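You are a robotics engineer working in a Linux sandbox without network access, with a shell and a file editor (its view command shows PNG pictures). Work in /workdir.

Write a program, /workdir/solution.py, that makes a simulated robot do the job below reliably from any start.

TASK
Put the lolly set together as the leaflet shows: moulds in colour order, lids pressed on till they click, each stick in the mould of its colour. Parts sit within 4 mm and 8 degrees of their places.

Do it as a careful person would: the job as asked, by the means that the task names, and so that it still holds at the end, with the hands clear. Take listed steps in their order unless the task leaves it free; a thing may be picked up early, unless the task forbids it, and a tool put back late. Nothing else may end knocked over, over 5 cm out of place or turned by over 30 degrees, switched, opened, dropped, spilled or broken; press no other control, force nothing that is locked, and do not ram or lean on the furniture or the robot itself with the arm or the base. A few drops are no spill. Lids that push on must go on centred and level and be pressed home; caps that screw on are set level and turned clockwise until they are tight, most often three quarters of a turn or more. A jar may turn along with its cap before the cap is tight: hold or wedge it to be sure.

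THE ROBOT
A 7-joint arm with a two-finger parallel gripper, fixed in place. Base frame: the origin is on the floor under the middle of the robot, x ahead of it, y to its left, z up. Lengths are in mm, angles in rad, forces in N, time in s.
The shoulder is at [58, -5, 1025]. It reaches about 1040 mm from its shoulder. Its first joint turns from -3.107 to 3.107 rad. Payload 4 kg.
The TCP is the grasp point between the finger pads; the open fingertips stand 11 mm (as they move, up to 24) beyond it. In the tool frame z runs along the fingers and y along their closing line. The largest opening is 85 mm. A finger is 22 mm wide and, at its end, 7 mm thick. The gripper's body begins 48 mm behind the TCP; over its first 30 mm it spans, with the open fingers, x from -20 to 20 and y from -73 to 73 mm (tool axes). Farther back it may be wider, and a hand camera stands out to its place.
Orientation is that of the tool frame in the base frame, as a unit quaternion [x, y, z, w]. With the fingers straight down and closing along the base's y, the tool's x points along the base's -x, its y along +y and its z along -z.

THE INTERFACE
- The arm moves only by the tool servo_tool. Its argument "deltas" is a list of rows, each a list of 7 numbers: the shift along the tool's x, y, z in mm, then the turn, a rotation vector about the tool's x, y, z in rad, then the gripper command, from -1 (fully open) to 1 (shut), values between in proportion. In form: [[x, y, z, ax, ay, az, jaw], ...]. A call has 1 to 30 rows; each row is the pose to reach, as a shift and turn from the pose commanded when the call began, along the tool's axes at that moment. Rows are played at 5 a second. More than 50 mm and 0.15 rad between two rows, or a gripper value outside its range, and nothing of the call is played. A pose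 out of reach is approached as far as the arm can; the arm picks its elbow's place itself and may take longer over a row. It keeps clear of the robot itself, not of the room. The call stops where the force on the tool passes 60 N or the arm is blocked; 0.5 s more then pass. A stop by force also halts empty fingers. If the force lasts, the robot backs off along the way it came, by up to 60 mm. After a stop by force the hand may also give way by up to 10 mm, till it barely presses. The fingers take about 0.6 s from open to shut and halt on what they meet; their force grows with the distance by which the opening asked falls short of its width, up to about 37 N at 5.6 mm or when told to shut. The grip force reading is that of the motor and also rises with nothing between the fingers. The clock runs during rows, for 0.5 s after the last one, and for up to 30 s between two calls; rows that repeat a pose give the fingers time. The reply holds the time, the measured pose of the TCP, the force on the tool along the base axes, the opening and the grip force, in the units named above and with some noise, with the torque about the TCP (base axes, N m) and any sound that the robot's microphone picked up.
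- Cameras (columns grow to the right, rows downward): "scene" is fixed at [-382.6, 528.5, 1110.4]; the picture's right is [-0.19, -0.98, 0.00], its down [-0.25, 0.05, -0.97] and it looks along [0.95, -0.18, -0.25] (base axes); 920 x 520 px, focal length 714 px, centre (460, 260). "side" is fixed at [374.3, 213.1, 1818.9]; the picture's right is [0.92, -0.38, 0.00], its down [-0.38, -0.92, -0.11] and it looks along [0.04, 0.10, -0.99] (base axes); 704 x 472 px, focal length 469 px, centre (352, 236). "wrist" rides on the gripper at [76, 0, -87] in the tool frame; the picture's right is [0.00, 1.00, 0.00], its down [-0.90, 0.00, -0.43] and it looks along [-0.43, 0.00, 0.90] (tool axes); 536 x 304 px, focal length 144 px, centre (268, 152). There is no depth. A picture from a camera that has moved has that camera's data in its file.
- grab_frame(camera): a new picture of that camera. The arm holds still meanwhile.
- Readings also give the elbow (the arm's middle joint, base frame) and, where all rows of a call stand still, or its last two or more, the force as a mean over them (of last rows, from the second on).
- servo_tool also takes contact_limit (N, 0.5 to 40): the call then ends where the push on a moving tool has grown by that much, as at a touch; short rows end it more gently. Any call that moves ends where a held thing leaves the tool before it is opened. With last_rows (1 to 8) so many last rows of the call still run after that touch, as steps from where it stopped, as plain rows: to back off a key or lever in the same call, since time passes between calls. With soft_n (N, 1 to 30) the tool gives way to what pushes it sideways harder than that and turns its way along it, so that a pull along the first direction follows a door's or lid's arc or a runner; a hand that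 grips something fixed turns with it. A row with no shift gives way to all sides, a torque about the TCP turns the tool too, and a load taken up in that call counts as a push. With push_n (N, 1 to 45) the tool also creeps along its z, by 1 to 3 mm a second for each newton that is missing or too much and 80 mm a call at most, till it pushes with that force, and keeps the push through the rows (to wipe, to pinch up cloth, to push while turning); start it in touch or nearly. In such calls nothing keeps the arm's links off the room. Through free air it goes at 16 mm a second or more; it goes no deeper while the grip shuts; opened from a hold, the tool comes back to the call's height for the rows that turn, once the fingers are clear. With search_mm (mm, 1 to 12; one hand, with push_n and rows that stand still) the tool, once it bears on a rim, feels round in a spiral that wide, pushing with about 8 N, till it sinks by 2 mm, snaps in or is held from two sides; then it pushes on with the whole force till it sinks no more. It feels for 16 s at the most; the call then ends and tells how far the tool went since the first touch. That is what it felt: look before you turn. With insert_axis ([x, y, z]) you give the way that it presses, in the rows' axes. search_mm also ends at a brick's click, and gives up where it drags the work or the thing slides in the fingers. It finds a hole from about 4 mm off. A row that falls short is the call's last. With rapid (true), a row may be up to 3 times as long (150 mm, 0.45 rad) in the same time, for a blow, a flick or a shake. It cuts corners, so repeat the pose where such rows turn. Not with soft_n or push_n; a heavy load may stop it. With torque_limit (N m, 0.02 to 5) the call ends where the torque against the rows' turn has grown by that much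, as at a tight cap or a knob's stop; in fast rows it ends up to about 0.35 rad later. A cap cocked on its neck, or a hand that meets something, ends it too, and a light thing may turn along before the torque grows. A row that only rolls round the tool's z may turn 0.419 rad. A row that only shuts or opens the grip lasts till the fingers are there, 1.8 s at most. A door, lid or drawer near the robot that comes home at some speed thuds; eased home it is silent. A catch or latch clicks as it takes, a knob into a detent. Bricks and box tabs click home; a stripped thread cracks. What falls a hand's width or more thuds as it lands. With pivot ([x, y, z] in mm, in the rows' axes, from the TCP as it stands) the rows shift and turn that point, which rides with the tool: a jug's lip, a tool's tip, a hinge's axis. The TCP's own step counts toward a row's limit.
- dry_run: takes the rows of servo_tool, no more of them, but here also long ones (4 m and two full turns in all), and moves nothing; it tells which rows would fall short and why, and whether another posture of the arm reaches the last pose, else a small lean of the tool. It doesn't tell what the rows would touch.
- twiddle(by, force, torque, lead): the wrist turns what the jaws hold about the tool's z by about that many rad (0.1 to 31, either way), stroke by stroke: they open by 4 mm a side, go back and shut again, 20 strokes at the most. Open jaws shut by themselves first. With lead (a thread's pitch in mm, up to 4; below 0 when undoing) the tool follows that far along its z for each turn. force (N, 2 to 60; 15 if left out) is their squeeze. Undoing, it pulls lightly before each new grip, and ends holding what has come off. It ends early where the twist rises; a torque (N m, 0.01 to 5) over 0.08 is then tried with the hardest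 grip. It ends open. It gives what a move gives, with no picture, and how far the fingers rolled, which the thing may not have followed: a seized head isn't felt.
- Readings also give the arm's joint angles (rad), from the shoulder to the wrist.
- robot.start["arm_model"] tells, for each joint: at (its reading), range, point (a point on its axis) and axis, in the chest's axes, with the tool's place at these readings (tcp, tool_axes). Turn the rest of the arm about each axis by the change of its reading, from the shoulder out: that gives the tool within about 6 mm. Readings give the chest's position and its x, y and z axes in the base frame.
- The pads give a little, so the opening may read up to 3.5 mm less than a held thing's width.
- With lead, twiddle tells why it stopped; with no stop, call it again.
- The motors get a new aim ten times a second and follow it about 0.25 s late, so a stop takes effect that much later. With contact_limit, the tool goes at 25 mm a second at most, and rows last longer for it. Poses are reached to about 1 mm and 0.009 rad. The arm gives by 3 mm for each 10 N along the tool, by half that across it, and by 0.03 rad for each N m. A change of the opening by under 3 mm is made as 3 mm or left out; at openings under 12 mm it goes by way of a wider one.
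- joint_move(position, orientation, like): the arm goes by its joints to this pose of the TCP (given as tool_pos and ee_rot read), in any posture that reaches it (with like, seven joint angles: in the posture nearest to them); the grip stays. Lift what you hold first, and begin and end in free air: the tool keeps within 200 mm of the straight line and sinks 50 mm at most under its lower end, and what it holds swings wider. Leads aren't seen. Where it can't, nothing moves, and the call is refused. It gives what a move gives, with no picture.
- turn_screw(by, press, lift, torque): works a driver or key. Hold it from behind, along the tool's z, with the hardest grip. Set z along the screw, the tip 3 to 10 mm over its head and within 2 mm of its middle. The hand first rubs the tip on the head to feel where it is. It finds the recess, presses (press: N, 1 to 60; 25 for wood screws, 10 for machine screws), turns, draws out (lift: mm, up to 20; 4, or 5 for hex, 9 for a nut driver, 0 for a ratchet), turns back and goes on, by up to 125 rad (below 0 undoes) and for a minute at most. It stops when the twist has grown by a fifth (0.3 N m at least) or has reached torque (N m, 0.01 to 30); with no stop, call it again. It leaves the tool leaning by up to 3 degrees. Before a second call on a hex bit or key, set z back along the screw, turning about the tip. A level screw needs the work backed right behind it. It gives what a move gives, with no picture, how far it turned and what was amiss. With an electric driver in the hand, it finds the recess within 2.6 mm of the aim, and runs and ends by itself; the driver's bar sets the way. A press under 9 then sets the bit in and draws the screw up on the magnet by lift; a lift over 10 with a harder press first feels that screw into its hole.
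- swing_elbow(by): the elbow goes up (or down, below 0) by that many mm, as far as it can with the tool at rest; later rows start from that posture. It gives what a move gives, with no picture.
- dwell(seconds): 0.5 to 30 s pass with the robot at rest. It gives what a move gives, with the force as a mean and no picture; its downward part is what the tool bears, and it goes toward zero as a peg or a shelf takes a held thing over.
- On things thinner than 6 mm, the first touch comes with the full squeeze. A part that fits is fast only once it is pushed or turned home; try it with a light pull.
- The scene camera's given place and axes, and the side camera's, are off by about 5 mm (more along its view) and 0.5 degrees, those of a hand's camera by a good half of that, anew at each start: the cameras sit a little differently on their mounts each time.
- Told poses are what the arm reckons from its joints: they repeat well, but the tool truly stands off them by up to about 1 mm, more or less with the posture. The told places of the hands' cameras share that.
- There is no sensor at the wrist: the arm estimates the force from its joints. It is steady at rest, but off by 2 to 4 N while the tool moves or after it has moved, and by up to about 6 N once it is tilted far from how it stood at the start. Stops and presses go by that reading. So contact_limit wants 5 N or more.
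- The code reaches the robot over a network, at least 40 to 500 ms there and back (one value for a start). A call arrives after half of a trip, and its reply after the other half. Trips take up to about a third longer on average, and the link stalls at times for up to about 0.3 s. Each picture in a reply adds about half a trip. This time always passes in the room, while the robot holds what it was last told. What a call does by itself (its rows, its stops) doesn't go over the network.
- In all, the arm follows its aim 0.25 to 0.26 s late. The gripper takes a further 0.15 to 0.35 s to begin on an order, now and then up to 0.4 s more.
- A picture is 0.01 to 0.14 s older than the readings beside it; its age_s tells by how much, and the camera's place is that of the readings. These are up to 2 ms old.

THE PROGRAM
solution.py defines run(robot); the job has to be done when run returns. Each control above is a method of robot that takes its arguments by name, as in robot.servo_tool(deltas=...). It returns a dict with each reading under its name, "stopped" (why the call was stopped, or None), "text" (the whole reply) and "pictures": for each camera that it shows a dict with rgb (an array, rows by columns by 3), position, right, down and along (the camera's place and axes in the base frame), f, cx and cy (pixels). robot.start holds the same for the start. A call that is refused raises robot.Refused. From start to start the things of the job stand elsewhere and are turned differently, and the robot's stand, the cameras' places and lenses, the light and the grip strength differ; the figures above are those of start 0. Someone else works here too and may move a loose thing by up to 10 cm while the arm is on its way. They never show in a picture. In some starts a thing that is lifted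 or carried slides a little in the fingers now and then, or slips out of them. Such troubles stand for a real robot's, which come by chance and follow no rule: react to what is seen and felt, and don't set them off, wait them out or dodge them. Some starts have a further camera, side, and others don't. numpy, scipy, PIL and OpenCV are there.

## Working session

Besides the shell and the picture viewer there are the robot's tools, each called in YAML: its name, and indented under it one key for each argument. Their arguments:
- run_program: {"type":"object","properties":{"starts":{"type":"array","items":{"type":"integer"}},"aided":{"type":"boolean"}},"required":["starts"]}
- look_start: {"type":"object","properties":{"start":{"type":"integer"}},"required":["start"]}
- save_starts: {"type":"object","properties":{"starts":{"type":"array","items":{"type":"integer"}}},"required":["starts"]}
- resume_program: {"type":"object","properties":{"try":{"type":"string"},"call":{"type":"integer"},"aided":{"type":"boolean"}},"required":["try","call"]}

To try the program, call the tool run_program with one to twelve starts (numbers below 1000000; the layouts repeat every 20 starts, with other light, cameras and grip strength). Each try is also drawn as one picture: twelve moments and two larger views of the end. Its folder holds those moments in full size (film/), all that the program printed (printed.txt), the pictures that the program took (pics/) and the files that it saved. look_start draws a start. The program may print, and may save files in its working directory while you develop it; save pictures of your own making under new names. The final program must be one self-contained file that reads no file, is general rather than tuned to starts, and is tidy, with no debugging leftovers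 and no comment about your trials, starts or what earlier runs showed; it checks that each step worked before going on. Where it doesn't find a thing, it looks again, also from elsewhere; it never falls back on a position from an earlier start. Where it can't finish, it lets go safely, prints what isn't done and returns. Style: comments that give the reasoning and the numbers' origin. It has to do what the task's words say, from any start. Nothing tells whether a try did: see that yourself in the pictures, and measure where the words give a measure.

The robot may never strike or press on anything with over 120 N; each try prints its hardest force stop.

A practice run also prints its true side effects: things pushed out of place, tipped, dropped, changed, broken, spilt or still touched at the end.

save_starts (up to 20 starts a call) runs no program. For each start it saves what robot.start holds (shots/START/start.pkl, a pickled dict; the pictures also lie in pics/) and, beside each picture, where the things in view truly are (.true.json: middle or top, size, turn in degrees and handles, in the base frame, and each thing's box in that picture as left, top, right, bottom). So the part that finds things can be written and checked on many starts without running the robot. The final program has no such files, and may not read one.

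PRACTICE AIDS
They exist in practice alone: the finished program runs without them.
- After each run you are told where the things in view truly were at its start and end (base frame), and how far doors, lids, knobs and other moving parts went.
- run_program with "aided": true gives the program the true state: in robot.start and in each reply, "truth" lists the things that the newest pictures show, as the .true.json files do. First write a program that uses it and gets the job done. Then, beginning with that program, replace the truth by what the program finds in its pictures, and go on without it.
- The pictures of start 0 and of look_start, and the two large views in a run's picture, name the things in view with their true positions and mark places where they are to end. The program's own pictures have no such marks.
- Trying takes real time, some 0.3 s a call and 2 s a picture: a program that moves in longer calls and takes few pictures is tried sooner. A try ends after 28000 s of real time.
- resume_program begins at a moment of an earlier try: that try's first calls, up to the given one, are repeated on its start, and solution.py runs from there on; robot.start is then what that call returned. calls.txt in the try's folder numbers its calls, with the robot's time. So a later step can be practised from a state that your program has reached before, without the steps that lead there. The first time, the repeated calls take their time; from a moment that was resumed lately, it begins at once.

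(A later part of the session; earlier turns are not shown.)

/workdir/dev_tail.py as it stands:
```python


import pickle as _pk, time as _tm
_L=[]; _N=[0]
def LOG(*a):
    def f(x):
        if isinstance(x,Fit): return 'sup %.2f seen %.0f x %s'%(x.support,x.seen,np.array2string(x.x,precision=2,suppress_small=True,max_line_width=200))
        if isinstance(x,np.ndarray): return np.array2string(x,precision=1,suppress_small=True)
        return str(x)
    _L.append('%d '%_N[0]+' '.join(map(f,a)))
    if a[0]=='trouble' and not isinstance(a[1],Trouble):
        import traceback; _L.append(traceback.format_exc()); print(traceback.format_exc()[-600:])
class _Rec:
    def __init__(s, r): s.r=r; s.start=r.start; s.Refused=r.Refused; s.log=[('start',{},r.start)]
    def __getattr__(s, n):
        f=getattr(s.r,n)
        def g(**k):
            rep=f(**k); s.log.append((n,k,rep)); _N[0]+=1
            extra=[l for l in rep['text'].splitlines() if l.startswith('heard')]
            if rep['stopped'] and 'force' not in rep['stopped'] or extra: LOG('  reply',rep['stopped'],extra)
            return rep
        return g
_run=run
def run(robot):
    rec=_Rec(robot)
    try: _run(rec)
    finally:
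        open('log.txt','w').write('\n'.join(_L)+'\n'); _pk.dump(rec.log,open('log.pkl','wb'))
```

```bash
cd /workdir && cat src/h_job.py; cat t_plan.py t_dump.py
```

```text
# ----------------------------------------------------------------------------
# The job
# ----------------------------------------------------------------------------

# Where to try next when a part meets the rim of its place (mm; across and along the rack's holes).
DITHER = ((0, 0), (0, 0), (0.7, 0), (-0.7, 0), (0, 0.8), (0, -0.8), (1.3, 0), (-1.3, 0), (0, 0))


def sits(found, place):
    """The task allows 4 mm and 8 degrees; the pictures take up some of that."""
    return norm((found - place)[:3, 3]) < 3.5 and norm(rotvec(inverse(facing(place, found)) @ found)) < 0.12


def any_of(steps):
    return next(filter(None, steps), None)


class Job:
    def __init__(self, robot):
        self.robot, self.arm = robot, Arm(robot)
        self.scene = Scene(robot, self.arm)
        self.planner = Planner(self.scene)
        self.grip, self.wish = None, None  # how the part in the hand is held, and where it is meant to go
        self.refusals = 0  # how many places would not take it
        self.above = {}  # by hole: a picture of the mould, taken while the hand was still empty
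        self.surveys = 0
        self.searches = {shape: 0 for shape in KINDS}  # looks round for a part that could not be had
        self.fresh = False  # nothing has been touched since the last look round

    def travel(self, tool):
        if self.arm.flipped():
            self.withdraw()
        self.arm.raise_elbow()
        self.arm.fly(self.planner.route(self.arm, tool, self.scene.load()))

    def ease_along(self, corners):
        """Slowly at first, where the fingers are still among other things."""
        legs = zip([self.arm.aim] + corners, corners)
        self.arm.fly([step for a, b in legs for step in between(a, b, 20 if b is corners[-1] else 12)])

    def open_to(self, width):
        """Sets the empty fingers up where they have room for it."""
        low = self.scene.table + OVERHEAD - self.arm.aim[2, 3]
        if low > 5:
            self.travel(self.scene.kin.within_reach(raised(self.arm.aim, low)))
        self.arm.set_jaw(width)

    def withdraw(self):
        """Straight up from wherever the hand is, and to the middle, high above everything."""
        arm, scene = self.arm, self.scene
        middle = scene.kin.stance(scene.kin.around(scene.bearing, 450, scene.table + 280), 0.3)

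        def rise(height):
            arm.play(arm.path([arm.aim, scene.kin.within_reach(at_height(arm.aim, height))], [height] * 2))

        arm.play(between(arm.aim, backed_off(arm.aim, 20), 10))
        rise(middle[2, 3])
        if not arm.flipped():
            with suppress(Trouble):
                return arm.fly_high(middle, middle[2, 3])
        # A move by the joints may sink by 50 mm.
        rise(middle[2, 3] + 60)
        arm.unflip(raised(middle, 60))

    def approach(self, part, tool, opening):
        """Goes above that pose of the tool, and finds the part anew from close by."""
        scene = self.scene
        self.open_to(opening)
        self.travel(backed_off(tool, CLEAR) if opening else raised(tool, 25))
        view, fresh, self.fresh = scene.look(), self.fresh, False
        if not fresh:
            scene.check(view, [part])
        fit = scene.confirm(part, [view], part.pose)
        if fit:
            part.pose = settled(fit.pose)
            turned = right_side_up(part.pose, [view], bodies(scene.things(part))) if part.shape is LID else part.pose
            if turned is not part.pose:
                self.planner.failed.append((part, tool))
                part.pose = turned
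                raise Trouble("the lid lies the other way up")
        elif scene.gone(part, [view]):
            if fresh:  # it has not been moved since, so it never was there
                self.planner.failed.append((part, tool))
                scene.ghosts.append(part.pose[:3, 3])
            part.pose = None
            raise Trouble(f"the {part.name} is not where it was")

    # --- taking a part

    def pick(self, move):
        arm, scene, part, grip = self.arm, self.scene, move.part, move.grip
        self.above = {move.target.index: self.view_from_above(move)}
        self.approach(part, part.pose @ grip.hold, move.opening)
        tool = part.pose @ grip.hold
        try:
            arm.line(backed_off(tool, 28), 12)
            arm.feel(backed_off(tool, 20), 5, 7)
            if arm.feel(tool, 5, 7):
                arm.line(raised(arm.at, 1.5))
                if norm((arm.at - tool)[:3, 3]) > 5:
                    raise Trouble(f"the fingers met something above the {part.name}")
            # Asking for 9 mm less gives the full squeeze, and tells an empty hand by its width.
            arm.set_jaw(grip.width - 9)
            if abs(arm.width - grip.width) > 4:
                arm.set_jaw(move.opening)
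                raise Trouble(f"the fingers missed the {part.name}")
        except Trouble:
            self.planner.failed.append((part, tool))
            part.pose = None
            raise
        # Closing has centred the part and squared it to the pads.
        off = (inverse(arm.at) @ tool)[:3, 3] * [1, 0, 1]
        scene.held, self.grip, self.wish = part, grip, move.target
        scene.in_hand = scene.as_taken = shift(*off) @ inverse(grip.hold)
        scene.swing = 0.04 if tilt_of(part.pose) > 0.01 else 0.02 if part.shape is STICK else 0.008
        self.refusals = 0
        self.ease_along(self.planner.way_out(part, arm.aim, hand_solids(grip.width) + scene.load()))
        scene.fit_in_hand(scene.look())

    def push(self, plan):
        """Shoves the part along with the side of the shut fingertips."""
        arm, scene, part = self.arm, self.scene, plan.part
        planned = part.pose
        self.approach(part, plan.start, 0)
        start, end = (shift(*(part.pose - planned)[:2, 3], 0) @ tool for tool in (plan.start, plan.end))
        self.planner.failed.append((part, start))  # if it has to be done again, then another way
        arm.line(raised(start, 18), 10)
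        if arm.feel(start, 3, 6) and (arm.at - start)[2, 3] > 3:
            raise Trouble(f"the fingertips met something behind the {part.name}")
        arm.feel(end, 5, 7)
        LOG('pushed', part.name, plan.stroke, (arm.at - end)[:3, 3], arm.force)
        part.pose = shift(*(plan.stroke + (arm.at - end)[:3, 3])[:2], 0) @ part.pose
        free = shift(*-3 * plan.stroke / norm(plan.stroke)) @ arm.at
        arm.fly(between(arm.aim, free) + between(free, raised(free, 25), 10))
        fit = scene.fit_near(part, [scene.look()], part.pose, (6, 1, 0.02, 0.3), (8, 6, 4, 3, 2, 1.5))
        LOG('after push', part.name, 1, fit)
        part.pose = settled(fit.pose) if fit.support > 0.55 else None
        if part.pose is None:
            raise Trouble(f"the {part.name} did not go where it was pushed")

    # --- putting it in its place

    def open_holes(self, part):
        """The holes at which the part could go home now."""
        below = {MOULD: None, LID: MOULD, STICK: LID}[part.shape]
        return [index for index in (range(5) if part.shape is LID else [part.label])
                if not self.scene.seated(part.shape, index) and (not below or self.scene.seated(below, index))]

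    def destination(self):
        """Where the held part can go, the way it really sits in the hand: to the wished
        target if possible, else to another hole, else to a rest, else just on to the table."""
        planner, part, wish = self.planner, self.scene.held, self.wish
        grip = Grip(part.shape, self.grip.axis, inverse(self.scene.in_hand))
        grip.width = self.grip.width
        goals = [goal for index in self.open_holes(part) for goal in planner.goals(part, index)]
        move = None
        if wish:
            wished = [wish] if wish.index is None else planner.goals(part, wish.index)
            move = planner.best([(part, None)], wished, grip) or planner.best([(part, None)], goals, grip)
        if not move and self.refusals < 2:
            move = planner.detour(part, goals, grip)
        move = move or planner.best([(part, None)], planner.tips(part, grip), grip)
        if not move:
            raise Trouble(f"there is no place for the {part.name}")
        return move

    def view_from_above(self, move):
        """For a lid, which has less than 1 mm of play: a picture with the camera straight
        over its mould, or nearly so. There an error in the height does not shift it."""
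        scene, target = self.scene, move.target
        if move.part.shape is not LID or target.index is None:
            return []
        hover = raised(target.pose @ move.grip.hold, target.entry + HOVER + 8)
        offset = np.r_[(target.pose - hover @ scene.mount)[:2, 3], 0]
        solids = hand_solids(round(self.arm.width)) + scene.load()
        for angle in (0, 0.6, -0.6, 1.2, -1.2):
            tool = shift(*carry(turn(0, 0, angle), offset)) @ hover
            if scene.kin.reaches(tool) and gap_to(self.planner.cloud(), tool, solids, 15.0) >= 14:
                self.travel(tool)
                return [scene.look()]
        return []

    def locate(self, target, views):
        """The target as these pictures show it: the rack's hole, the mould's rim or the lid's slot."""
        scene, shape = self.scene, self.scene.held.shape
        if target.index is None:
            return target.pose
        fit = scene.fit_rack(views[-1:], scene.rack.pose, (3, 2, 1.5))
        LOG('rack', '', len(views), fit)
        if fit.seen > 30 and fit.support < 0.3:
            raise Trouble("the rack has been moved")
        if fit.seen > 60 and (shape is MOULD or norm(fit.x[:2]) > 3):
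            scene.move_rack(shift(0, 0, -fit.x[2]) @ fit.pose)
            views = views[-1:]
        place = scene.seat(shape, target.index)
        if shape is not MOULD:
            base = scene.seated(MOULD if shape is LID else LID, target.index)
            fit = scene.fit_near(base, views, base.pose, (1.5, 0.4, 0.015, 0.03), (3, 2, 1.5, 1.2))
            LOG('base', base.name, len(views), fit)
            if fit.seen > 20 and fit.support < 0.25:
                raise Trouble(f"the {base.name} is not where it was")
            base.pose = fit.pose
            top = carry(fit.pose, base.shape.hull.high * UP)
            place = flat_pose(*top[:2], place[2, 3], yaw_of(fit.pose))
        return facing(place, target.pose)

    def insert(self):
        """Lowers the held part into its place. If it lands on the rim: up, look, try again."""
        arm, scene, part = self.arm, self.scene, self.scene.held
        for tries, dither in enumerate(DITHER):
            for _ in range(3):
                move = self.destination()
                self.wish = target = move.target
                views = self.above.pop(target.index, None) or self.view_from_above(move)
                self.travel(raised(target.pose @ move.grip.hold, target.entry + HOVER))
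                views.append(scene.look())
                if not scene.fit_in_hand(views[-1], doubtful=tries > 3):
                    break
            place = self.locate(target, views)
            if target.index is None and not self.fresh:
                scene.check(views[-1])
            self.fresh = False
            tool = place @ shift(*np.array(dither) * (1 if part.shape is LID else 2), 0) @ inverse(scene.in_hand)
            arm.line(raised(tool, target.entry + 6), 8)
            arm.feel(raised(tool, -1.5), 2.5 if part.shape is LID else 5, 6)
            left = (arm.at - tool)[2, 3]
            LOG('insert', part.name, dither, round(left, 1), arm.force, np.degrees(np.arccos(-tool[2, 2])).round())
            # A lid has to be on its mould; other parts sink the last bit by their own weight.
            if left < (3.5 if part.shape is LID and target.index is not None else max(15, target.entry / 2)):
                return move, place
            arm.line(raised(tool, target.entry + HOVER), 15)
        self.planner.failed.append((part, tool))
        self.wish, self.refusals = None, self.refusals + 1  # so it is put down and taken anew
        raise Trouble(f"the {part.name} does not go in")

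    def press(self, limits):
        """Presses down ever harder till the lid clicks, and takes the load off again."""
        arm, start = self.arm, self.arm.aim
        for limit in limits:
            if "snap" in arm.heard or (start - arm.at)[2, 3] > 9:
                break
            # The arm gives by about 0.8 mm for each newton.
            arm.feel(raised(start, -10 - limit), 2.5 if limit < 40 else 5, limit)
            LOG('press', limit, arm.force, (start - arm.at)[2, 3].round(1), arm.heard)
            arm.line(raised(start, (arm.at - start)[2, 3] + 0.5))
        return "snap" in arm.heard

    def press_with_fingertips(self, lid):
        """For a lid that is stiffer than the pads can hold, or that has dropped into its place."""
        arm, tool = self.arm, self.planner.presser(lid)
        if tool is None:
            raise Trouble("there is no room to press the lid")
        self.open_to(0)
        self.travel(raised(tool, 12))
        arm.heard = ""
        arm.feel(raised(tool, -4), 2.5, 6)
        lid.clicked = self.press((25, 40, 40))
        arm.line(raised(tool, 25), 12)

    def put(self):
        arm, scene, part = self.arm, self.scene, self.scene.held
        arm.heard = ""
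        move, place = self.insert()
        index = move.target.index
        if part.shape is LID and index is not None:
            part.clicked = self.press((14, 24))
        elif arm.force[2] > 3:
            arm.line(raised(arm.at, 0.3))
        arm.set_jaw(move.release)
        scene.held, part.pose = None, place
        self.ease_along([backed_off(arm.aim, distance) for distance in (20, CLEAR)])
        fit = scene.confirm(part, [scene.look()], place)
        if fit:
            part.pose = settled(fit.pose)
        if not part.clicked and not (fit and (index is None or sits(fit.pose, place))):
            raise Trouble(f"the {part.name} does not sit as it should")
        if index in self.open_holes(part):
            self.count_home(part, index)

    def count_home(self, part, index):
        part.pose[2, 3] = self.scene.seat(part.shape, index)[2, 3]
        if part.shape is LID:
            if not part.clicked:
                self.press_with_fingertips(part)
            part.pose[2, 3] -= 1.3  # the click's travel
        part.hole = index

    # --- the order of work

    def step_for(self, parts):
        """The next Move or Push for these parts of one kind, hole by hole; or None."""
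        scene, planner = self.scene, self.planner
        astray = [part for part in parts if scene.over_rack(part.pose[:3, 3])]  # these are in the others' way
        for group, index in product((astray, parts), range(5)):
            ready = [part for part in group if index in self.open_holes(part)]
            goals = planner.goals(ready[0], index) if ready else []
            if goals:
                move = (planner.best([(part, part.pose) for part in ready], goals)
                        or any_of(planner.detour(part, goals) for part in ready))
                if move:
                    # Free and firm grips score above 4.5. Sticks need not make way for one another.
                    cramped = move.score < 4.5 and move.part.shape is not STICK
                    return (cramped and planner.clearing(move.part, urgent=False)) or move
        return (any_of(planner.best([(part, part.pose)], planner.rests(part)) for part in astray)
                or any_of(planner.clearing(part, urgent=True) for part in parts)
                or any_of(planner.pushing(part) for part in parts if np.ptp(part.corners()[:, 2]) < 32))

    def next_step(self):
        """Moulds from red to blue, then lids, then sticks. A later step of the leaflet is
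        begun early only if a part can't be had even after three more looks round."""
        scene = self.scene
        for parts in (scene.moulds, scene.lids, scene.sticks):
            for part in parts:  # a part that has slipped just above its place may be in it
                for index in self.open_holes(part) if part.hole is None and part.pose is not None else ():
                    if sits(part.pose, scene.seat(part.shape, index)):
                        self.count_home(part, index)
            waiting = [part for part in parts if part.hole is None and self.open_holes(part)]
            step = self.step_for([part for part in waiting if part.pose is not None])
            if step:
                return step
            if waiting and self.searches[waiting[0].shape] < 3:
                self.searches[waiting[0].shape] += 1
                raise Trouble(f"the {waiting[0].name} can't be {'found' if waiting[0].pose is None else 'taken'}")
        return None

    def look_round(self):
        """Gets clear of whatever was touched, and finds everything anew."""
        arm, scene = self.arm, self.scene
        self.above = {}
        if scene.rim is None:
            scene.first_survey()
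        else:
            self.feel_load()
            self.withdraw()
            if scene.held:
                scene.fit_in_hand(scene.look())
            else:
                arm.set_jaw(85)
            self.surveys += 1
            scene.survey((0, 0.17, -0.17)[self.surveys % 3])
        self.fresh = True

    def feel_load(self):
        """Fingers that have lost their part shut by 9 mm more."""
        arm, scene = self.arm, self.scene
        arm.take(self.robot.dwell(seconds=1.0))
        if scene.held and abs(arm.width - self.grip.width) > 5:
            print(f"The {scene.held.name} has slipped out of the fingers.")
            scene.slipped, scene.slip_spot, scene.ghosts = scene.held, arm.at[:3, 3], []
            scene.held.pose, scene.held = None, None

    def work(self):
        """Ends when a fresh look round leaves nothing to do."""
        unsure = True
        for _ in range(60):  # fifteen parts, and plenty of room for detours and mishaps
            try:
                if unsure:
                    self.look_round()
                    unsure = False
                step = None if self.scene.held else self.next_step()
                if isinstance(step, Move):
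                    self.pick(step)
                if self.scene.held:
                    self.put()
                elif step:
                    self.push(step)
                elif self.fresh:
                    return
                else:
                    unsure = True
            except Exception as what:  # a Trouble, a refused call, or an odd picture that upset a fit
                print(f"Looking again: {what}.")
                LOG('trouble', what)
                unsure = True

    def let_go(self):
        """Sets down whatever is still held, and takes the hand clear."""
        arm, scene = self.arm, self.scene
        self.feel_load()
        if scene.held:
            self.wish = None
            try:
                self.put()
            except Trouble:
                if scene.held:  # down where it is, till it bears on something
                    arm.feel(raised(arm.aim, scene.table - arm.aim[2, 3]))
                    arm.set_jaw(self.grip.width + 10)
        if scene.table is not None:
            self.withdraw()

    def report(self):
        left = [part.name for part in self.scene.parts() if part.hole is None]
        left += [f"click of the lid on the {COLOURS[lid.hole]} mould"
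                 for lid in self.scene.lids if lid.hole is not None and not lid.clicked]
        print(f"Not done: {', '.join(left)}." if left else "The lolly set is put together.")


def run(robot):
    job = Job(robot)
    job.work()
    try:
        job.let_go()
    except (Trouble, robot.Refused) as what:
        print(f"The hand could not be taken clear: {what}.")
    job.report()
import sys,time,numpy as np,dev,pickle
S=dev.load()
class FakeRobot: pass
def scene(n):
    d=pickle.load(open(f'scenes/{n}.pkl','rb'))
    R=FakeRobot(); R.start={**pickle.load(open('shots/0/start.pkl','rb')),**d['start']}; J=S.Job(R); sc=J.scene
    for t,(n_,p) in zip([sc.rack]+sc.parts(),d['things']): t.pose=p
    sc.fixtures=[S.Thing(n_,getattr(S,n_.upper()),place=p) for n_,p in d['fixtures']]
    sc.slots,sc.table,sc.rim,sc.bearing=d['slots'],d['table'],d['rim'],d['bearing']
    return J
def lean(t): return np.degrees(np.arccos(-t[2,2]))
def play(J,steps=30):
    sc,P,arm=J.scene,J.planner,J.arm; out=''; worst=0
    arm.aim=sc.kin.stance(sc.kin.around(sc.bearing,450,1020),0.3)
    for _ in range(steps):
        t0=time.process_time()
        try: m=J.next_step()
        except S.Trouble as e: out+=f' <{e}>'; break
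        worst=max(worst,time.process_time()-t0)
        if not m: break
        if isinstance(m,S.Push):
            out+=' PUSH%.0f(l%.0f g%.1f)'%(S.norm(m.stroke),lean(m.start),P.finger_room(m.part,m.start)); m.part.pose=S.shift(*m.stroke)@m.part.pose; continue
        a=m.part.pose@m.grip.hold; b=m.target.pose@m.grip.hold; s=''; arm.width=m.opening; gap=P.room(a,m.grip,P.cloud(m.part))[0]
        try:
            P.route(arm,S.backed_off(a,45),[]); arm.aim=S.backed_off(a,45); arm.width=m.grip.width; sc.held=m.part
            P.route(arm,S.raised(b,m.target.entry+S.HOVER),[S.Solid(S.carry(S.inverse(m.grip.hold),q.corners)) for q in m.part.shape.solids])
        except S.Trouble: s='NOWAY'
        sc.held=None; m.part.pose=m.target.pose.copy(); arm.aim=S.backed_off(b,45); home=m.target.index in J.open_holes(m.part)
        if home: m.part.hole=m.target.index
        d=f"{m.part.name.split()[-1][0].upper()}{m.part.label if m.part.label<5 else ''}{'xy'[m.grip.axis]}{lean(a):.0f}>{lean(b):.0f}"
        if not home: out+=f" [{d} to {m.target.index} t{np.degrees(S.tilt_of(m.target.pose)):.0f} s{m.score:.1f} g{gap:.0f}{s}]"
        elif m.score<4.3 or s: out+=f" {d}(s{m.score:.1f} g{gap:.0f} a{m.grip.area:.0f}){s}"
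        else: out+='.'
    return out+f' left {sum(p.hole is None for p in sc.parts())} worst {worst:.0f}s'
def one(n): return f'{n}:'+play(scene(n))
if __name__=='__main__':
    from multiprocessing import Pool
    for o in Pool(2).imap(one,[int(a) for a in sys.argv[1:]] or range(20)): print(o,flush=True)
"""t_dump.py run.. : replays a try with its own solution, saves the scene before each survey's find_parts -> dumps/"""
import sys,pickle,os,numpy as np
from t_ab import load,Rep,Done
def one(run):
    run,*stop=run.split(':'); S,L=load(run); R=Rep(L,int(stop[0]) if stop and stop!=['f'] else 1e9); out=[]; S.print=lambda *a:None
    look=S.Scene.look
    def lk(self):
        v=look(self); v.rec=(R.i,v.tool,self.arm.width,self.held and self.parts().index(self.held),self.in_hand); return v
    S.Scene.look=lk
    fp=S.Scene.find_parts
    def f(self,plan,*a):
        vs=getattr(plan,'views',plan); first=stop==['f'] and any(t.name=='block' for t in self.fixtures)
        if first:
            for l in self.lids: l.pose=None
        d=dict(run=run,call=R.i,views=[v.rec for v in vs],things=[(t.pose,t.hole,getattr(t,"clicked",0)) for t in [self.rack]+self.parts()],fixtures=[(t.name,t.pose) for t in self.fixtures],
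               held=self.held and self.parts().index(self.held),**{k:getattr(self,k) for k in 'mount table rim bearing area slots'.split()})
        d=pickle.loads(pickle.dumps(d))
        if first: pickle.dump(d,open(f'dumps/first_{run}.pkl','wb')); raise Done
        lost=fp(self,plan,*a); d['after']=[t.pose for t in self.parts()]
        if self.surveyed:
            pickle.dump(d,open(f'dumps/{run}_{R.i}.pkl','wb'))
            out.append(f'{run} {R.i} views {len(vs)} '+' '.join(f'{p.name} {p.pose[:3,3].round()} t{np.degrees(S.tilt_of(p.pose)):.0f}' for p in lost)+' missing '+str([p.name for p in self.parts() if p.pose is None]))
        return lost
    S.Scene.find_parts=f; S.Scene.surveyed=False; sv=S.Scene.survey
    def s(self,*a): self.surveyed=True; return sv(self,*a)
    S.Scene.survey=s
    try: S._run(R)
    except Done: pass
    return '\n'.join(out)
def rebuild(S,name):
    d=pickle.load(open(f'dumps/{name}.pkl','rb')); L=pickle.load(open(f"runs/{d['run']}/log.pkl",'rb')); J=S.Job(Rep(L)); sc=J.scene
    for k in 'mount table rim bearing area slots'.split(): setattr(sc,k,d[k])
    for t,(p,h,c) in zip([sc.rack]+sc.parts(),d['things']): t.pose,t.hole,t.clicked=p,h,c
    sc.fixtures=[S.Thing(n,getattr(S,n.upper()),place=p) for n,p in d['fixtures']]; views=[]
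    for i,tool,w,held,ih in d['views']:
        load=[S.Solid(S.carry(ih,s.corners)) for s in sc.parts()[held].shape.solids] if held is not None and ih is not None else []
        v=S.View(L[i][2]['pictures']['wrist'],sc.gain,tool,w,sc.mount,load); v.raw=L[i][2]['pictures']['wrist']['rgb']; v.call=i; views.append(v)
    sc.slipped=None if 'first' in name else sc.lids[0]
    return J,views,d,L
if __name__=='__main__':
    from multiprocessing import Pool
    os.makedirs('dumps',exist_ok=True)
    for o in Pool(2).imap(one,sys.argv[1:]): print(o,flush=True)
```

```bash
cd /workdir && cat src/*.py dev_tail.py > solution.py && python -c "import ast;ast.parse(open('solution.py').read())" && timeout 560 python t_plan.py 8 9 10 11 12 13 14 15 16 17 18 19
```

```text
8:......... [S1x16>16 to 2 t0 s5.1 g8] [S3x9>9 to 0 t0 s5.4 g8] Ly16>16(s3.0 g4 a216)..... left 0 worst 0s
9:........ Lx4>4(s3.7 g8 a248) Lx4>4(s3.3 g6 a212)..... left 0 worst 1s
10:.. [M2y3>2 to None t88 s5.2 g8] [M2y30>58 to None t0 s4.4 g8]....... [S1x4>4 to 0 t0 s5.6 g8] [S3x0>0 to 2 t0 s5.8 g8]...... left 0 worst 6s
11:............... left 0 worst 0s
12:......... [S1x0>0 to 0 t0 s5.8 g8]...... left 0 worst 0s
13:......... [S1x16>16 to 2 t0 s5.2 g8] [S3x9>9 to 0 t0 s5.5 g8] PUSH45(l24 g12.0) [Ly14>33 to None t0 s4.2 g8]...... left 0 worst 7s
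14:........ Ly4>24(s4.2 g8 a224) [S4x4>4 to 2 t0 s5.7 g8] [S3x9>9 to 1 t0 s5.3 g8] [S0x0>0 to 3 t0 s4.3 g8]...... left 0 worst 1s
15:......... Lx2>16(s3.6 g8 a208)..... left 0 worst 0s
16:.. [M2y3>2 to None t88 s5.9 g8] [M2y43>45 to None t0 s5.2 g8]............. left 0 worst 6s
17:.. [M2y19>18 to None t88 s5.8 g8] [M2y2>2 to None t88 s3.5 g8] M2y55>33(s2.7 g8 a272)...... Ly35>24(s3.9 g8 a188)..... left 0 worst 6s
18:......... Lx11>9(s3.9 g8 a232)..... left 0 worst 0s
19:.. [M2y3>2 to None t88 s5.8 g8] [M2y43>45 to None t0 s5.2 g8]..... Ly9>9(s4.1 g5 a212). [S1x16>16 to 2 t0 s5.0 g8] [S3x9>9 to 0 t0 s5.2 g8] Ly24>24(s4.2 g8 a188)..... left 0 worst 5s
```

run_program:
  starts: [26,27,28,30,22,23,25,29]
  aided: true

```text
start 26: the program ran to its end; ended at 643 s after 420 calls; force stops 0; side effects: none; picture: runs/019_start26/film.png
truly, at the start (base frame, mm): lolly rack middle [517.0, 348.0, 773.0], turned 78.0 degrees; red lolly mould middle [253.0, 421.0, 793.0], turned 41.0 degrees; red lolly stick middle [714.0, 188.0, 800.0], turned -45.0 degrees; orange lolly mould middle [374.0, 555.0, 793.0], turned -95.0 degrees; orange lolly stick middle [814.0, 88.0, 800.0], turned -45.0 degrees; yellow lolly mould middle [457.0, 455.0, 756.0], turned -19.0 degrees; yellow lolly stick middle [681.0, 221.0, 800.0], turned -45.0 degrees; green lolly mould middle [130.0, 580.0, 785.0], turned 104.0 degrees; green lolly stick middle [782.0, 120.0, 800.0], turned -45.0 degrees; blue lolly mould middle [188.0, 486.0, 793.0], turned 147.0 degrees; blue lolly stick middle [748.0, 155.0, 800.0], turned -45.0 degrees; drip lid middle [693.0, 285.0, 753.0], turned 130.0 degrees; drip lid middle [637.0, 109.0, 755.0], turned -45.0 degrees; drip lid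 middle [663.0, 44.0, 755.0], turned -70.0 degrees; drip lid middle [581.0, 63.0, 755.0], turned 9.0 degrees; drip lid middle [701.0, -45.0, 755.0], turned 71.0 degrees
truly, at the end (base frame, mm): lolly rack middle [517.0, 348.0, 773.0], turned 78.0 degrees; red lolly mould middle [496.0, 246.0, 796.0], turned 78.0 degrees; red lolly stick middle [495.0, 247.0, 839.0], turned -103.0 degrees; orange lolly mould middle [506.0, 296.0, 796.0], turned -102.0 degrees; orange lolly stick middle [506.0, 298.0, 839.0], turned -102.0 degrees; yellow lolly mould middle [517.0, 348.0, 796.0], turned -102.0 degrees; yellow lolly stick middle [518.0, 347.0, 839.0], turned -102.0 degrees; green lolly mould middle [529.0, 400.0, 796.0], turned 78.0 degrees; green lolly stick middle [528.0, 399.0, 839.0], turned -102.0 degrees; blue lolly mould middle [537.0, 450.0, 796.0], turned 78.0 degrees; blue lolly stick middle [538.0, 450.0, 839.0], turned -102.0 degrees; drip lid middle [537.0, 450.0, 839.0], turned 78.0 degrees; drip lid middle [506.0, 298.0, 839.0], turned 79.0 degrees; drip lid middle [517.0, 348.0, 839.0], turned 78.0 degrees; drip lid middle [496.0, 246.0, 839.0], turned 78.0 degrees; drip lid middle [529.0, 400.0, 839.0], turned 78.0 degrees
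Looking again: the orange stick does not sit as it should.
The lolly set is put together.

start 27: the program ran to its end; ended at 764 s after 442 calls; force stops 0; side effects: none; picture: runs/019_start27/film.png
truly, at the start (base frame, mm): lolly rack middle [419.0, 389.0, 773.0], turned 6.0 degrees; red lolly mould middle [243.0, 665.0, 793.0], turned -117.0 degrees; red lolly stick middle [616.0, 228.0, 800.0], turned -42.0 degrees; orange lolly mould middle [128.0, 500.0, 793.0], turned 61.0 degrees; orange lolly stick middle [721.0, 133.0, 800.0], turned -42.0 degrees; yellow lolly mould middle [412.0, 531.0, 751.0], turned -38.0 degrees; yellow lolly stick middle [581.0, 259.0, 800.0], turned -42.0 degrees; green lolly mould middle [316.0, 595.0, 793.0], turned 37.0 degrees; green lolly stick middle [687.0, 164.0, 800.0], turned -42.0 degrees; blue lolly mould middle [221.0, 601.0, 793.0], turned -164.0 degrees; blue lolly stick middle [651.0, 196.0, 800.0], turned -42.0 degrees; drip lid middle [525.0, 213.0, 755.0], turned 54.0 degrees; drip lid middle [648.0, 82.0, 755.0], turned -99.0 degrees; drip lid middle [510.0, 83.0, 755.0], turned 4.0 degrees; drip lid middle [565.0, 12.0, 755.0], turned -86.0 degrees; drip lid middle [638.0, -1.0, 755.0], turned 126.0 degrees
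truly, at the end (base frame, mm): lolly rack middle [419.0, 389.0, 773.0], turned 6.0 degrees; red lolly mould middle [316.0, 378.0, 796.0], turned -174.0 degrees; red lolly stick middle [317.0, 379.0, 839.0], turned 6.0 degrees; orange lolly mould middle [368.0, 384.0, 796.0], turned 7.0 degrees; orange lolly stick middle [368.0, 385.0, 839.0], turned 7.0 degrees; yellow lolly mould middle [418.0, 388.0, 796.0], turned 6.0 degrees; yellow lolly stick middle [419.0, 388.0, 839.0], turned 6.0 degrees; green lolly mould middle [470.0, 394.0, 796.0], turned 6.0 degrees; green lolly stick middle [470.0, 394.0, 839.0], turned 6.0 degrees; blue lolly mould middle [521.0, 400.0, 796.0], turned -174.0 degrees; blue lolly stick middle [522.0, 400.0, 839.0], turned 6.0 degrees; drip lid middle [522.0, 400.0, 839.0], turned -174.0 degrees; drip lid middle [470.0, 394.0, 839.0], turned 6.0 degrees; drip lid middle [316.0, 378.0, 839.0], turned 6.0 degrees; drip lid middle [418.0, 388.0, 839.0], turned 6.0 degrees; drip lid middle [368.0, 384.0, 839.0], turned -173.0 degrees
Looking again: the arm stopped on its way: stopped in row 10: the held thing left the tool; the commanded pose is now the measured one.
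The red mould has slipped out of the fingers.
The lolly set is put together.

start 28: the program ran to its end; ended at 668 s after 380 calls; force stops 0; side effects: none; picture: runs/019_start28/film.png
truly, at the start (base frame, mm): lolly rack middle [524.0, 285.0, 773.0], turned -67.0 degrees; red lolly mould middle [344.0, 530.0, 793.0], turned 24.0 degrees; red lolly stick middle [714.0, 117.0, 800.0], turned -45.0 degrees; orange lolly mould middle [163.0, 496.0, 793.0], turned -164.0 degrees; orange lolly stick middle [814.0, 17.0, 800.0], turned -45.0 degrees; yellow lolly mould middle [388.0, 426.0, 793.0], turned 30.0 degrees; yellow lolly stick middle [681.0, 150.0, 800.0], turned -45.0 degrees; green lolly mould middle [229.0, 392.0, 793.0], turned -59.0 degrees; green lolly stick middle [782.0, 49.0, 800.0], turned -45.0 degrees; blue lolly mould middle [437.0, 482.0, 793.0], turned -20.0 degrees; blue lolly stick middle [748.0, 84.0, 800.0], turned -45.0 degrees; drip lid middle [566.0, 63.0, 755.0], turned -152.0 degrees; drip lid middle [651.0, -79.0, 755.0], turned 8.0 degrees; drip lid middle [669.0, 54.0, 755.0], turned -50.0 degrees; drip lid middle [838.0, 61.0, 755.0], turned 50.0 degrees; drip lid middle [741.0, 3.0, 755.0], turned -111.0 degrees
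truly, at the end (base frame, mm): lolly rack middle [524.0, 285.0, 773.0], turned -67.0 degrees; red lolly mould middle [484.0, 381.0, 796.0], turned 113.0 degrees; red lolly stick middle [484.0, 381.0, 839.0], turned -67.0 degrees; orange lolly mould middle [503.0, 333.0, 796.0], turned -67.0 degrees; orange lolly stick middle [503.0, 334.0, 839.0], turned -67.0 degrees; yellow lolly mould middle [524.0, 284.0, 796.0], turned 113.0 degrees; yellow lolly stick middle [524.0, 284.0, 839.0], turned -68.0 degrees; green lolly mould middle [544.0, 237.0, 796.0], turned -67.0 degrees; green lolly stick middle [544.0, 237.0, 839.0], turned -67.0 degrees; blue lolly mould middle [564.0, 189.0, 796.0], turned -68.0 degrees; blue lolly stick middle [564.0, 189.0, 839.0], turned -68.0 degrees; drip lid middle [503.0, 333.0, 839.0], turned -67.0 degrees; drip lid middle [484.0, 381.0, 839.0], turned 113.0 degrees; drip lid middle [544.0, 237.0, 839.0], turned 113.0 degrees; drip lid middle [564.0, 189.0, 839.0], turned -68.0 degrees; drip lid middle [524.0, 284.0, 839.0], turned -68.0 degrees
The lolly set is put together.

start 30: the program ran to its end; ended at 3330 s after 2019 calls; force stops 0; side effects: none; picture: runs/019_start30/film.png
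truly, at the start (base frame, mm): lolly rack middle [470.0, 305.0, 773.0], turned -150.0 degrees; red lolly mould middle [216.0, 614.0, 793.0], turned -43.0 degrees; red lolly stick middle [644.0, 188.0, 800.0], turned -45.0 degrees; orange lolly mould middle [173.0, 431.0, 793.0], turned -43.0 degrees; orange lolly stick middle [743.0, 88.0, 800.0], turned -45.0 degrees; yellow lolly mould middle [413.0, 461.0, 751.0], turned 130.0 degrees; yellow lolly stick middle [610.0, 221.0, 800.0], turned -45.0 degrees; green lolly mould middle [301.0, 576.0, 793.0], turned -44.0 degrees; green lolly stick middle [711.0, 120.0, 800.0], turned -45.0 degrees; blue lolly mould middle [118.0, 545.0, 793.0], turned 164.0 degrees; blue lolly stick middle [677.0, 155.0, 800.0], turned -45.0 degrees; drip lid middle [518.0, 129.0, 755.0], turned -7.0 degrees; drip lid middle [614.0, 129.0, 755.0], turned -144.0 degrees; drip lid middle [570.0, 11.0, 755.0], turned -22.0 degrees; drip lid middle [616.0, -45.0, 755.0], turned -103.0 degrees; drip lid middle [773.0, 114.0, 755.0], turned -135.0 degrees
truly, at the end (base frame, mm): lolly rack middle [470.0, 305.0, 773.0], turned -150.0 degrees; red lolly mould middle [562.0, 358.0, 797.0], turned -150.0 degrees; red lolly stick middle [721.0, 62.0, 778.0], turned 131.0 degrees; orange lolly mould middle [514.0, 331.0, 796.0], turned -150.0 degrees; orange lolly stick middle [551.0, 352.0, 839.0], turned 30.0 degrees; yellow lolly mould middle [469.0, 304.0, 796.0], turned 30.0 degrees; yellow lolly stick middle [469.0, 304.0, 839.0], turned 30.0 degrees; green lolly mould middle [425.0, 279.0, 796.0], turned -150.0 degrees; green lolly stick middle [643.0, 379.0, 746.0], turned 125.0 degrees; blue lolly mould middle [380.0, 253.0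, 796.0], turned 30.0 degrees; blue lolly stick middle [380.0, 254.0, 839.0], turned 30.0 degrees; drip lid middle [552.0, 351.0, 838.0], turned 30.0 degrees; drip lid middle [425.0, 279.0, 839.0], turned -150.0 degrees; drip lid middle [514.0, 331.0, 839.0], turned 30.0 degrees; drip lid middle [469.0, 304.0, 839.0], turned -150.0 degrees; drip lid middle [380.0, 253.0, 839.0], turned -150.0 degrees
Looking again: the arm stopped on its way: stopped in row 7: the held thing left the tool; the commanded pose is now the measured one.
The yellow mould has slipped out of the fingers.
Looking again: the arm stopped on its way: stopped in row 7: the held thing left the tool; the commanded pose is now the measured one.
The green stick has slipped out of the fingers.
Looking again: the red stick does not go in.
Looking again: the arm stopped on its way: stopped in row 7: the held thing left the tool; the commanded pose is now the measured one.
The red stick has slipped out of the fingers.
Looking again: the green stick did not go where it was pushed.
Looking again: the rack has been moved.
Looking again: the arm stopped on its way: stopped in row 8: the held thing left the tool; the commanded pose is now the measured one.
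The red stick has slipped out of the fingers.
Looking again: the rack has been moved.
Looking again: the red stick does not go in.
Looking again: the red stick does not go in.
Looking again: the red stick does not go in.
Looking again: the red stick does not go in.
Looking again: the arm stopped on its way: stopped in row 9: the held thing left the tool; the commanded pose is now the measured one.
The red stick has slipped out of the fingers.
Looking again: the red stick did not go where it was pushed.
Looking again: the red stick does not go in.
Looking again: the red stick does not go in.
Looking again: the red stick does not go in.
Looking again: the red stick does not go in.
Looking again: the red stick does not go in.
Looking again: the red stick does not go in.
Looking again: the red stick does not go in.
Looking again: the red stick does not sit as it should.
Looking again: the red stick did not go where it was pushed.
Looking again: the red stick did not go where it was pushed.
Looking again: the red stick did not go where it was pushed.
Looking again: the lid is not where it was.
Looking again: the lid is not where it was.
Looking again: the rack has been moved.
Looking again: the lid is not where it was.
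Not done: red stick, orange stick, green stick.

start 22: the program ran to its end; ended at 3494 s after 1330 calls; force stops 0; side effects: none; picture: runs/019_start22/film.png
truly, at the start (base frame, mm): lolly rack middle [452.0, 347.0, 773.0], turned -171.0 degrees; red lolly mould middle [213.0, 658.0, 793.0], turned -87.0 degrees; red lolly stick middle [645.0, 193.0, 800.0], turned -47.0 degrees; orange lolly mould middle [94.0, 559.0, 793.0], turned -122.0 degrees; orange lolly stick middle [740.0, 90.0, 800.0], turned -47.0 degrees; yellow lolly mould middle [354.0, 515.0, 793.0], turned 164.0 degrees; yellow lolly stick middle [613.0, 228.0, 800.0], turned -47.0 degrees; green lolly mould middle [296.0, 585.0, 793.0], turned 88.0 degrees; green lolly stick middle [710.0, 123.0, 800.0], turned -47.0 degrees; blue lolly mould middle [180.0, 463.0, 793.0], turned 66.0 degrees; blue lolly stick middle [677.0, 159.0, 800.0], turned -47.0 degrees; drip lid middle [536.0, 175.0, 755.0], turned -41.0 degrees; drip lid middle [614.0, 147.0, 755.0], turned -68.0 degrees; drip lid middle [635.0, 71.0, 755.0], turned -21.0 degrees; drip lid middle [544.0, 18.0, 755.0], turned -73.0 degrees; drip lid middle [620.0, -38.0, 755.0], turned -153.0 degrees
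truly, at the end (base frame, mm): lolly rack middle [452.0, 347.0, 773.0], turned -171.0 degrees; red lolly mould middle [554.0, 361.0, 796.0], turned -171.0 degrees; red lolly stick middle [502.0, 354.0, 839.0], turned 7.0 degrees; orange lolly mould middle [502.0, 354.0, 796.0], turned -171.0 degrees; orange lolly stick middle [614.0, 228.0, 800.0], turned -47.0 degrees; yellow lolly mould middle [451.0, 347.0, 796.0], turned 9.0 degrees; yellow lolly stick middle [554.0, 361.0, 839.0], turned 9.0 degrees; green lolly mould middle [401.0, 339.0, 796.0], turned 9.0 degrees; green lolly stick middle [614.0, 46.0, 754.0], turned 25.0 degrees; blue lolly mould middle [348.0, 332.0, 796.0], turned 9.0 degrees; blue lolly stick middle [451.0, 348.0, 839.0], turned 9.0 degrees; drip lid middle [502.0, 354.0, 839.0], turned 8.0 degrees; drip lid middle [401.0, 339.0, 839.0], turned 9.0 degrees; drip lid middle [554.0, 361.0, 839.0], turned 9.0 degrees; drip lid middle [317.0, 638.0, 755.0], turned -46.0 degrees; drip lid middle [451.0, 347.0, 839.0], turned 9.0 degrees
Looking again: the arm stopped on its way: stopped in row 6: the held thing left the tool; the commanded pose is now the measured one.
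The yellow mould has slipped out of the fingers.
Looking again: the lid lies the other way up.
Looking again: the lid lies the other way up.
Looking again: the lid lies the other way up.
Looking again: the lid lies the other way up.
Looking again: the lid lies the other way up.
Looking again: the lid lies the other way up.
Looking again: the lid lies the other way up.
Looking again: the lid lies the other way up.
Looking again: the lid lies the other way up.
Looking again: the lid lies the other way up.
Looking again: the lid lies the other way up.
Looking again: the arm stopped on its way: stopped in row 15: the arm was blocked; the commanded pose is now the measured one.
Looking again: the arm stopped on its way: stopped in row 14: the held thing left the tool; the commanded pose is now the measured one.
The lid has slipped out of the fingers.
Looking again: the arm stopped on its way: stopped in row 14: the held thing left the tool; the commanded pose is now the measured one.
The lid has slipped out of the fingers.
Looking again: the lid has been moved.
Looking again: the arm stopped on its way: stopped in row 12: the held thing left the tool; the commanded pose is now the measured one.
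The green stick has slipped out of the fingers.
Looking again: the lid did not go where it was pushed.
Looking again: the lid lies the other way up.
Looking again: the lid is not where it was.
Looking again: the lid did not go where it was pushed.
Looking again: the lid can't be taken.
Looking again: the lid can't be taken.
Looking again: the lid can't be taken.
Not done: red stick, orange stick, yellow stick, green stick, blue stick, lid.

start 23: the program ran to its end; ended at 1476 s after 758 calls; force stops 0; side effects: none; picture: runs/019_start23/film.png
truly, at the start (base frame, mm): lolly rack middle [435.0, 313.0, 773.0], turned 45.0 degrees; red lolly mould middle [150.0, 658.0, 785.0], turned 135.0 degrees; red lolly stick middle [647.0, 202.0, 800.0], turned -51.0 degrees; orange lolly mould middle [94.0, 534.0, 793.0], turned 118.0 degrees; orange lolly stick middle [735.0, 92.0, 800.0], turned -51.0 degrees; yellow lolly mould middle [227.0, 377.0, 793.0], turned -125.0 degrees; yellow lolly stick middle [618.0, 239.0, 800.0], turned -51.0 degrees; green lolly mould middle [267.0, 626.0, 793.0], turned -99.0 degrees; green lolly stick middle [707.0, 127.0, 800.0], turned -51.0 degrees; blue lolly mould middle [139.0, 467.0, 793.0], turned 170.0 degrees; blue lolly stick middle [677.0, 165.0, 800.0], turned -51.0 degrees; drip lid middle [484.0, 132.0, 755.0], turned 36.0 degrees; drip lid middle [636.0, 151.0, 755.0], turned -140.0 degrees; drip lid middle [579.0, 126.0, 755.0], turned -125.0 degrees; drip lid middle [562.0, 9.0, 755.0], turned 56.0 degrees; drip lid middle [703.0, 46.0, 755.0], turned 50.0 degrees
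truly, at the end (base frame, mm): lolly rack middle [435.0, 313.0, 773.0], turned 45.0 degrees; red lolly mould middle [362.0, 238.0, 796.0], turned 46.0 degrees; red lolly stick middle [362.0, 238.0, 839.0], turned -135.0 degrees; orange lolly mould middle [398.0, 276.0, 796.0], turned 45.0 degrees; orange lolly stick middle [399.0, 276.0, 839.0], turned -135.0 degrees; yellow lolly mould middle [436.0, 313.0, 796.0], turned -135.0 degrees; yellow lolly stick middle [436.0, 314.0, 839.0], turned -135.0 degrees; green lolly mould middle [471.0, 350.0, 796.0], turned -135.0 degrees; green lolly stick middle [471.0, 349.0, 839.0], turned -135.0 degrees; blue lolly mould middle [509.0, 387.0, 796.0], turned 45.0 degrees; blue lolly stick middle [509.0, 388.0, 839.0], turned -136.0 degrees; drip lid middle [509.0, 387.0, 839.0], turned -135.0 degrees; drip lid middle [471.0, 350.0, 839.0], turned 46.0 degrees; drip lid middle [398.0, 276.0, 839.0], turned 45.0 degrees; drip lid middle [362.0, 238.0, 839.0], turned 45.0 degrees; drip lid middle [436.0, 313.0, 839.0], turned 45.0 degrees
Looking again: the lid lies the other way up.
Looking again: the lid lies the other way up.
Looking again: the lid lies the other way up.
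Looking again: the lid lies the other way up.
Looking again: the lid did not go where it was pushed.
Looking again: the lid lies the other way up.
Looking again: the lid lies the other way up.
Looking again: the lid lies the other way up.
Looking again: the lid did not go where it was pushed.
Looking again: the lid lies the other way up.
Looking again: the lid did not go where it was pushed.
Looking again: the lid lies the other way up.
The lolly set is put together.

start 25: the program ran to its end; ended at 555 s after 336 calls; force stops 0; side effects: none; picture: runs/019_start25/film.png
truly, at the start (base frame, mm): lolly rack middle [430.0, 418.0, 773.0], turned 92.0 degrees; red lolly mould middle [316.0, 666.0, 793.0], turned 39.0 degrees; red lolly stick middle [654.0, 271.0, 800.0], turned -47.0 degrees; orange lolly mould middle [202.0, 706.0, 793.0], turned -148.0 degrees; orange lolly stick middle [750.0, 168.0, 800.0], turned -47.0 degrees; yellow lolly mould middle [238.0, 481.0, 793.0], turned 48.0 degrees; yellow lolly stick middle [622.0, 305.0, 800.0], turned -47.0 degrees; green lolly mould middle [96.0, 578.0, 793.0], turned 119.0 degrees; green lolly stick middle [719.0, 201.0, 800.0], turned -47.0 degrees; blue lolly mould middle [54.0, 622.0, 793.0], turned 154.0 degrees; blue lolly stick middle [686.0, 237.0, 800.0], turned -47.0 degrees; drip lid middle [577.0, 279.0, 755.0], turned -93.0 degrees; drip lid middle [574.0, 195.0, 755.0], turned -47.0 degrees; drip lid middle [523.0, 136.0, 755.0], turned -109.0 degrees; drip lid middle [617.0, 11.0, 752.0], turned -32.0 degrees; drip lid middle [617.0, 139.0, 755.0], turned 38.0 degrees
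truly, at the end (base frame, mm): lolly rack middle [430.0, 418.0, 773.0], turned 92.0 degrees; red lolly mould middle [433.0, 313.0, 796.0], turned 92.0 degrees; red lolly stick middle [433.0, 314.0, 839.0], turned -88.0 degrees; orange lolly mould middle [432.0, 365.0, 796.0], turned -88.0 degrees; orange lolly stick middle [431.0, 366.0, 839.0], turned -87.0 degrees; yellow lolly mould middle [430.0, 417.0, 796.0], turned 92.0 degrees; yellow lolly stick middle [430.0, 418.0, 839.0], turned -90.0 degrees; green lolly mould middle [429.0, 470.0, 796.0], turned 91.0 degrees; green lolly stick middle [429.0, 471.0, 839.0], turned -89.0 degrees; blue lolly mould middle [427.0, 521.0, 796.0], turned 92.0 degrees; blue lolly stick middle [427.0, 521.0, 839.0], turned -88.0 degrees; drip lid middle [427.0, 521.0, 839.0], turned -88.0 degrees; drip lid middle [432.0, 366.0, 839.0], turned 92.0 degrees; drip lid middle [433.0, 314.0, 839.0], turned -88.0 degrees; drip lid middle [429.0, 470.0, 839.0], turned -89.0 degrees; drip lid middle [430.0, 417.0, 839.0], turned 91.0 degrees
The lolly set is put together.

start 29: the program ran to its end; ended at 614 s after 353 calls; force stops 0; side effects: none; picture: runs/019_start29/film.png
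truly, at the start (base frame, mm): lolly rack middle [600.0, 239.0, 773.0], turned 6.0 degrees; red lolly mould middle [259.0, 370.0, 793.0], turned -60.0 degrees; red lolly stick middle [751.0, 85.0, 800.0], turned -45.0 degrees; orange lolly mould middle [178.0, 444.0, 793.0], turned 95.0 degrees; orange lolly stick middle [850.0, -14.0, 800.0], turned -45.0 degrees; yellow lolly mould middle [428.0, 395.0, 793.0], turned 153.0 degrees; yellow lolly stick middle [717.0, 118.0, 800.0], turned -45.0 degrees; green lolly mould middle [460.0, 459.0, 793.0], turned -117.0 degrees; green lolly stick middle [818.0, 18.0, 800.0], turned -45.0 degrees; blue lolly mould middle [294.0, 312.0, 793.0], turned -174.0 degrees; blue lolly stick middle [784.0, 52.0, 800.0], turned -45.0 degrees; drip lid middle [606.0, 38.0, 755.0], turned -45.0 degrees; drip lid middle [757.0, -147.0, 755.0], turned -173.0 degrees; drip lid middle [734.0, 26.0, 755.0], turned 172.0 degrees; drip lid middle [785.0, -49.0, 755.0], turned 145.0 degrees; drip lid middle [664.0, -118.0, 753.0], turned 87.0 degrees
truly, at the end (base frame, mm): lolly rack middle [600.0, 239.0, 773.0], turned 6.0 degrees; red lolly mould middle [497.0, 228.0, 796.0], turned -174.0 degrees; red lolly stick middle [497.0, 229.0, 839.0], turned 7.0 degrees; orange lolly mould middle [548.0, 232.0, 796.0], turned 6.0 degrees; orange lolly stick middle [548.0, 233.0, 839.0], turned -174.0 degrees; yellow lolly mould middle [599.0, 239.0, 796.0], turned -174.0 degrees; yellow lolly stick middle [600.0, 239.0, 839.0], turned 6.0 degrees; green lolly mould middle [651.0, 245.0, 796.0], turned -174.0 degrees; green lolly stick middle [652.0, 245.0, 839.0], turned 7.0 degrees; blue lolly mould middle [705.0, 250.0, 796.0], turned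 -174.0 degrees; blue lolly stick middle [704.0, 249.0, 839.0], turned 6.0 degrees; drip lid middle [497.0, 228.0, 839.0], turned 7.0 degrees; drip lid middle [548.0, 232.0, 839.0], turned -174.0 degrees; drip lid middle [705.0, 250.0, 839.0], turned -174.0 degrees; drip lid middle [651.0, 245.0, 839.0], turned -173.0 degrees; drip lid middle [600.0, 239.0, 839.0], turned -174.0 degrees
The lolly set is put together.
```

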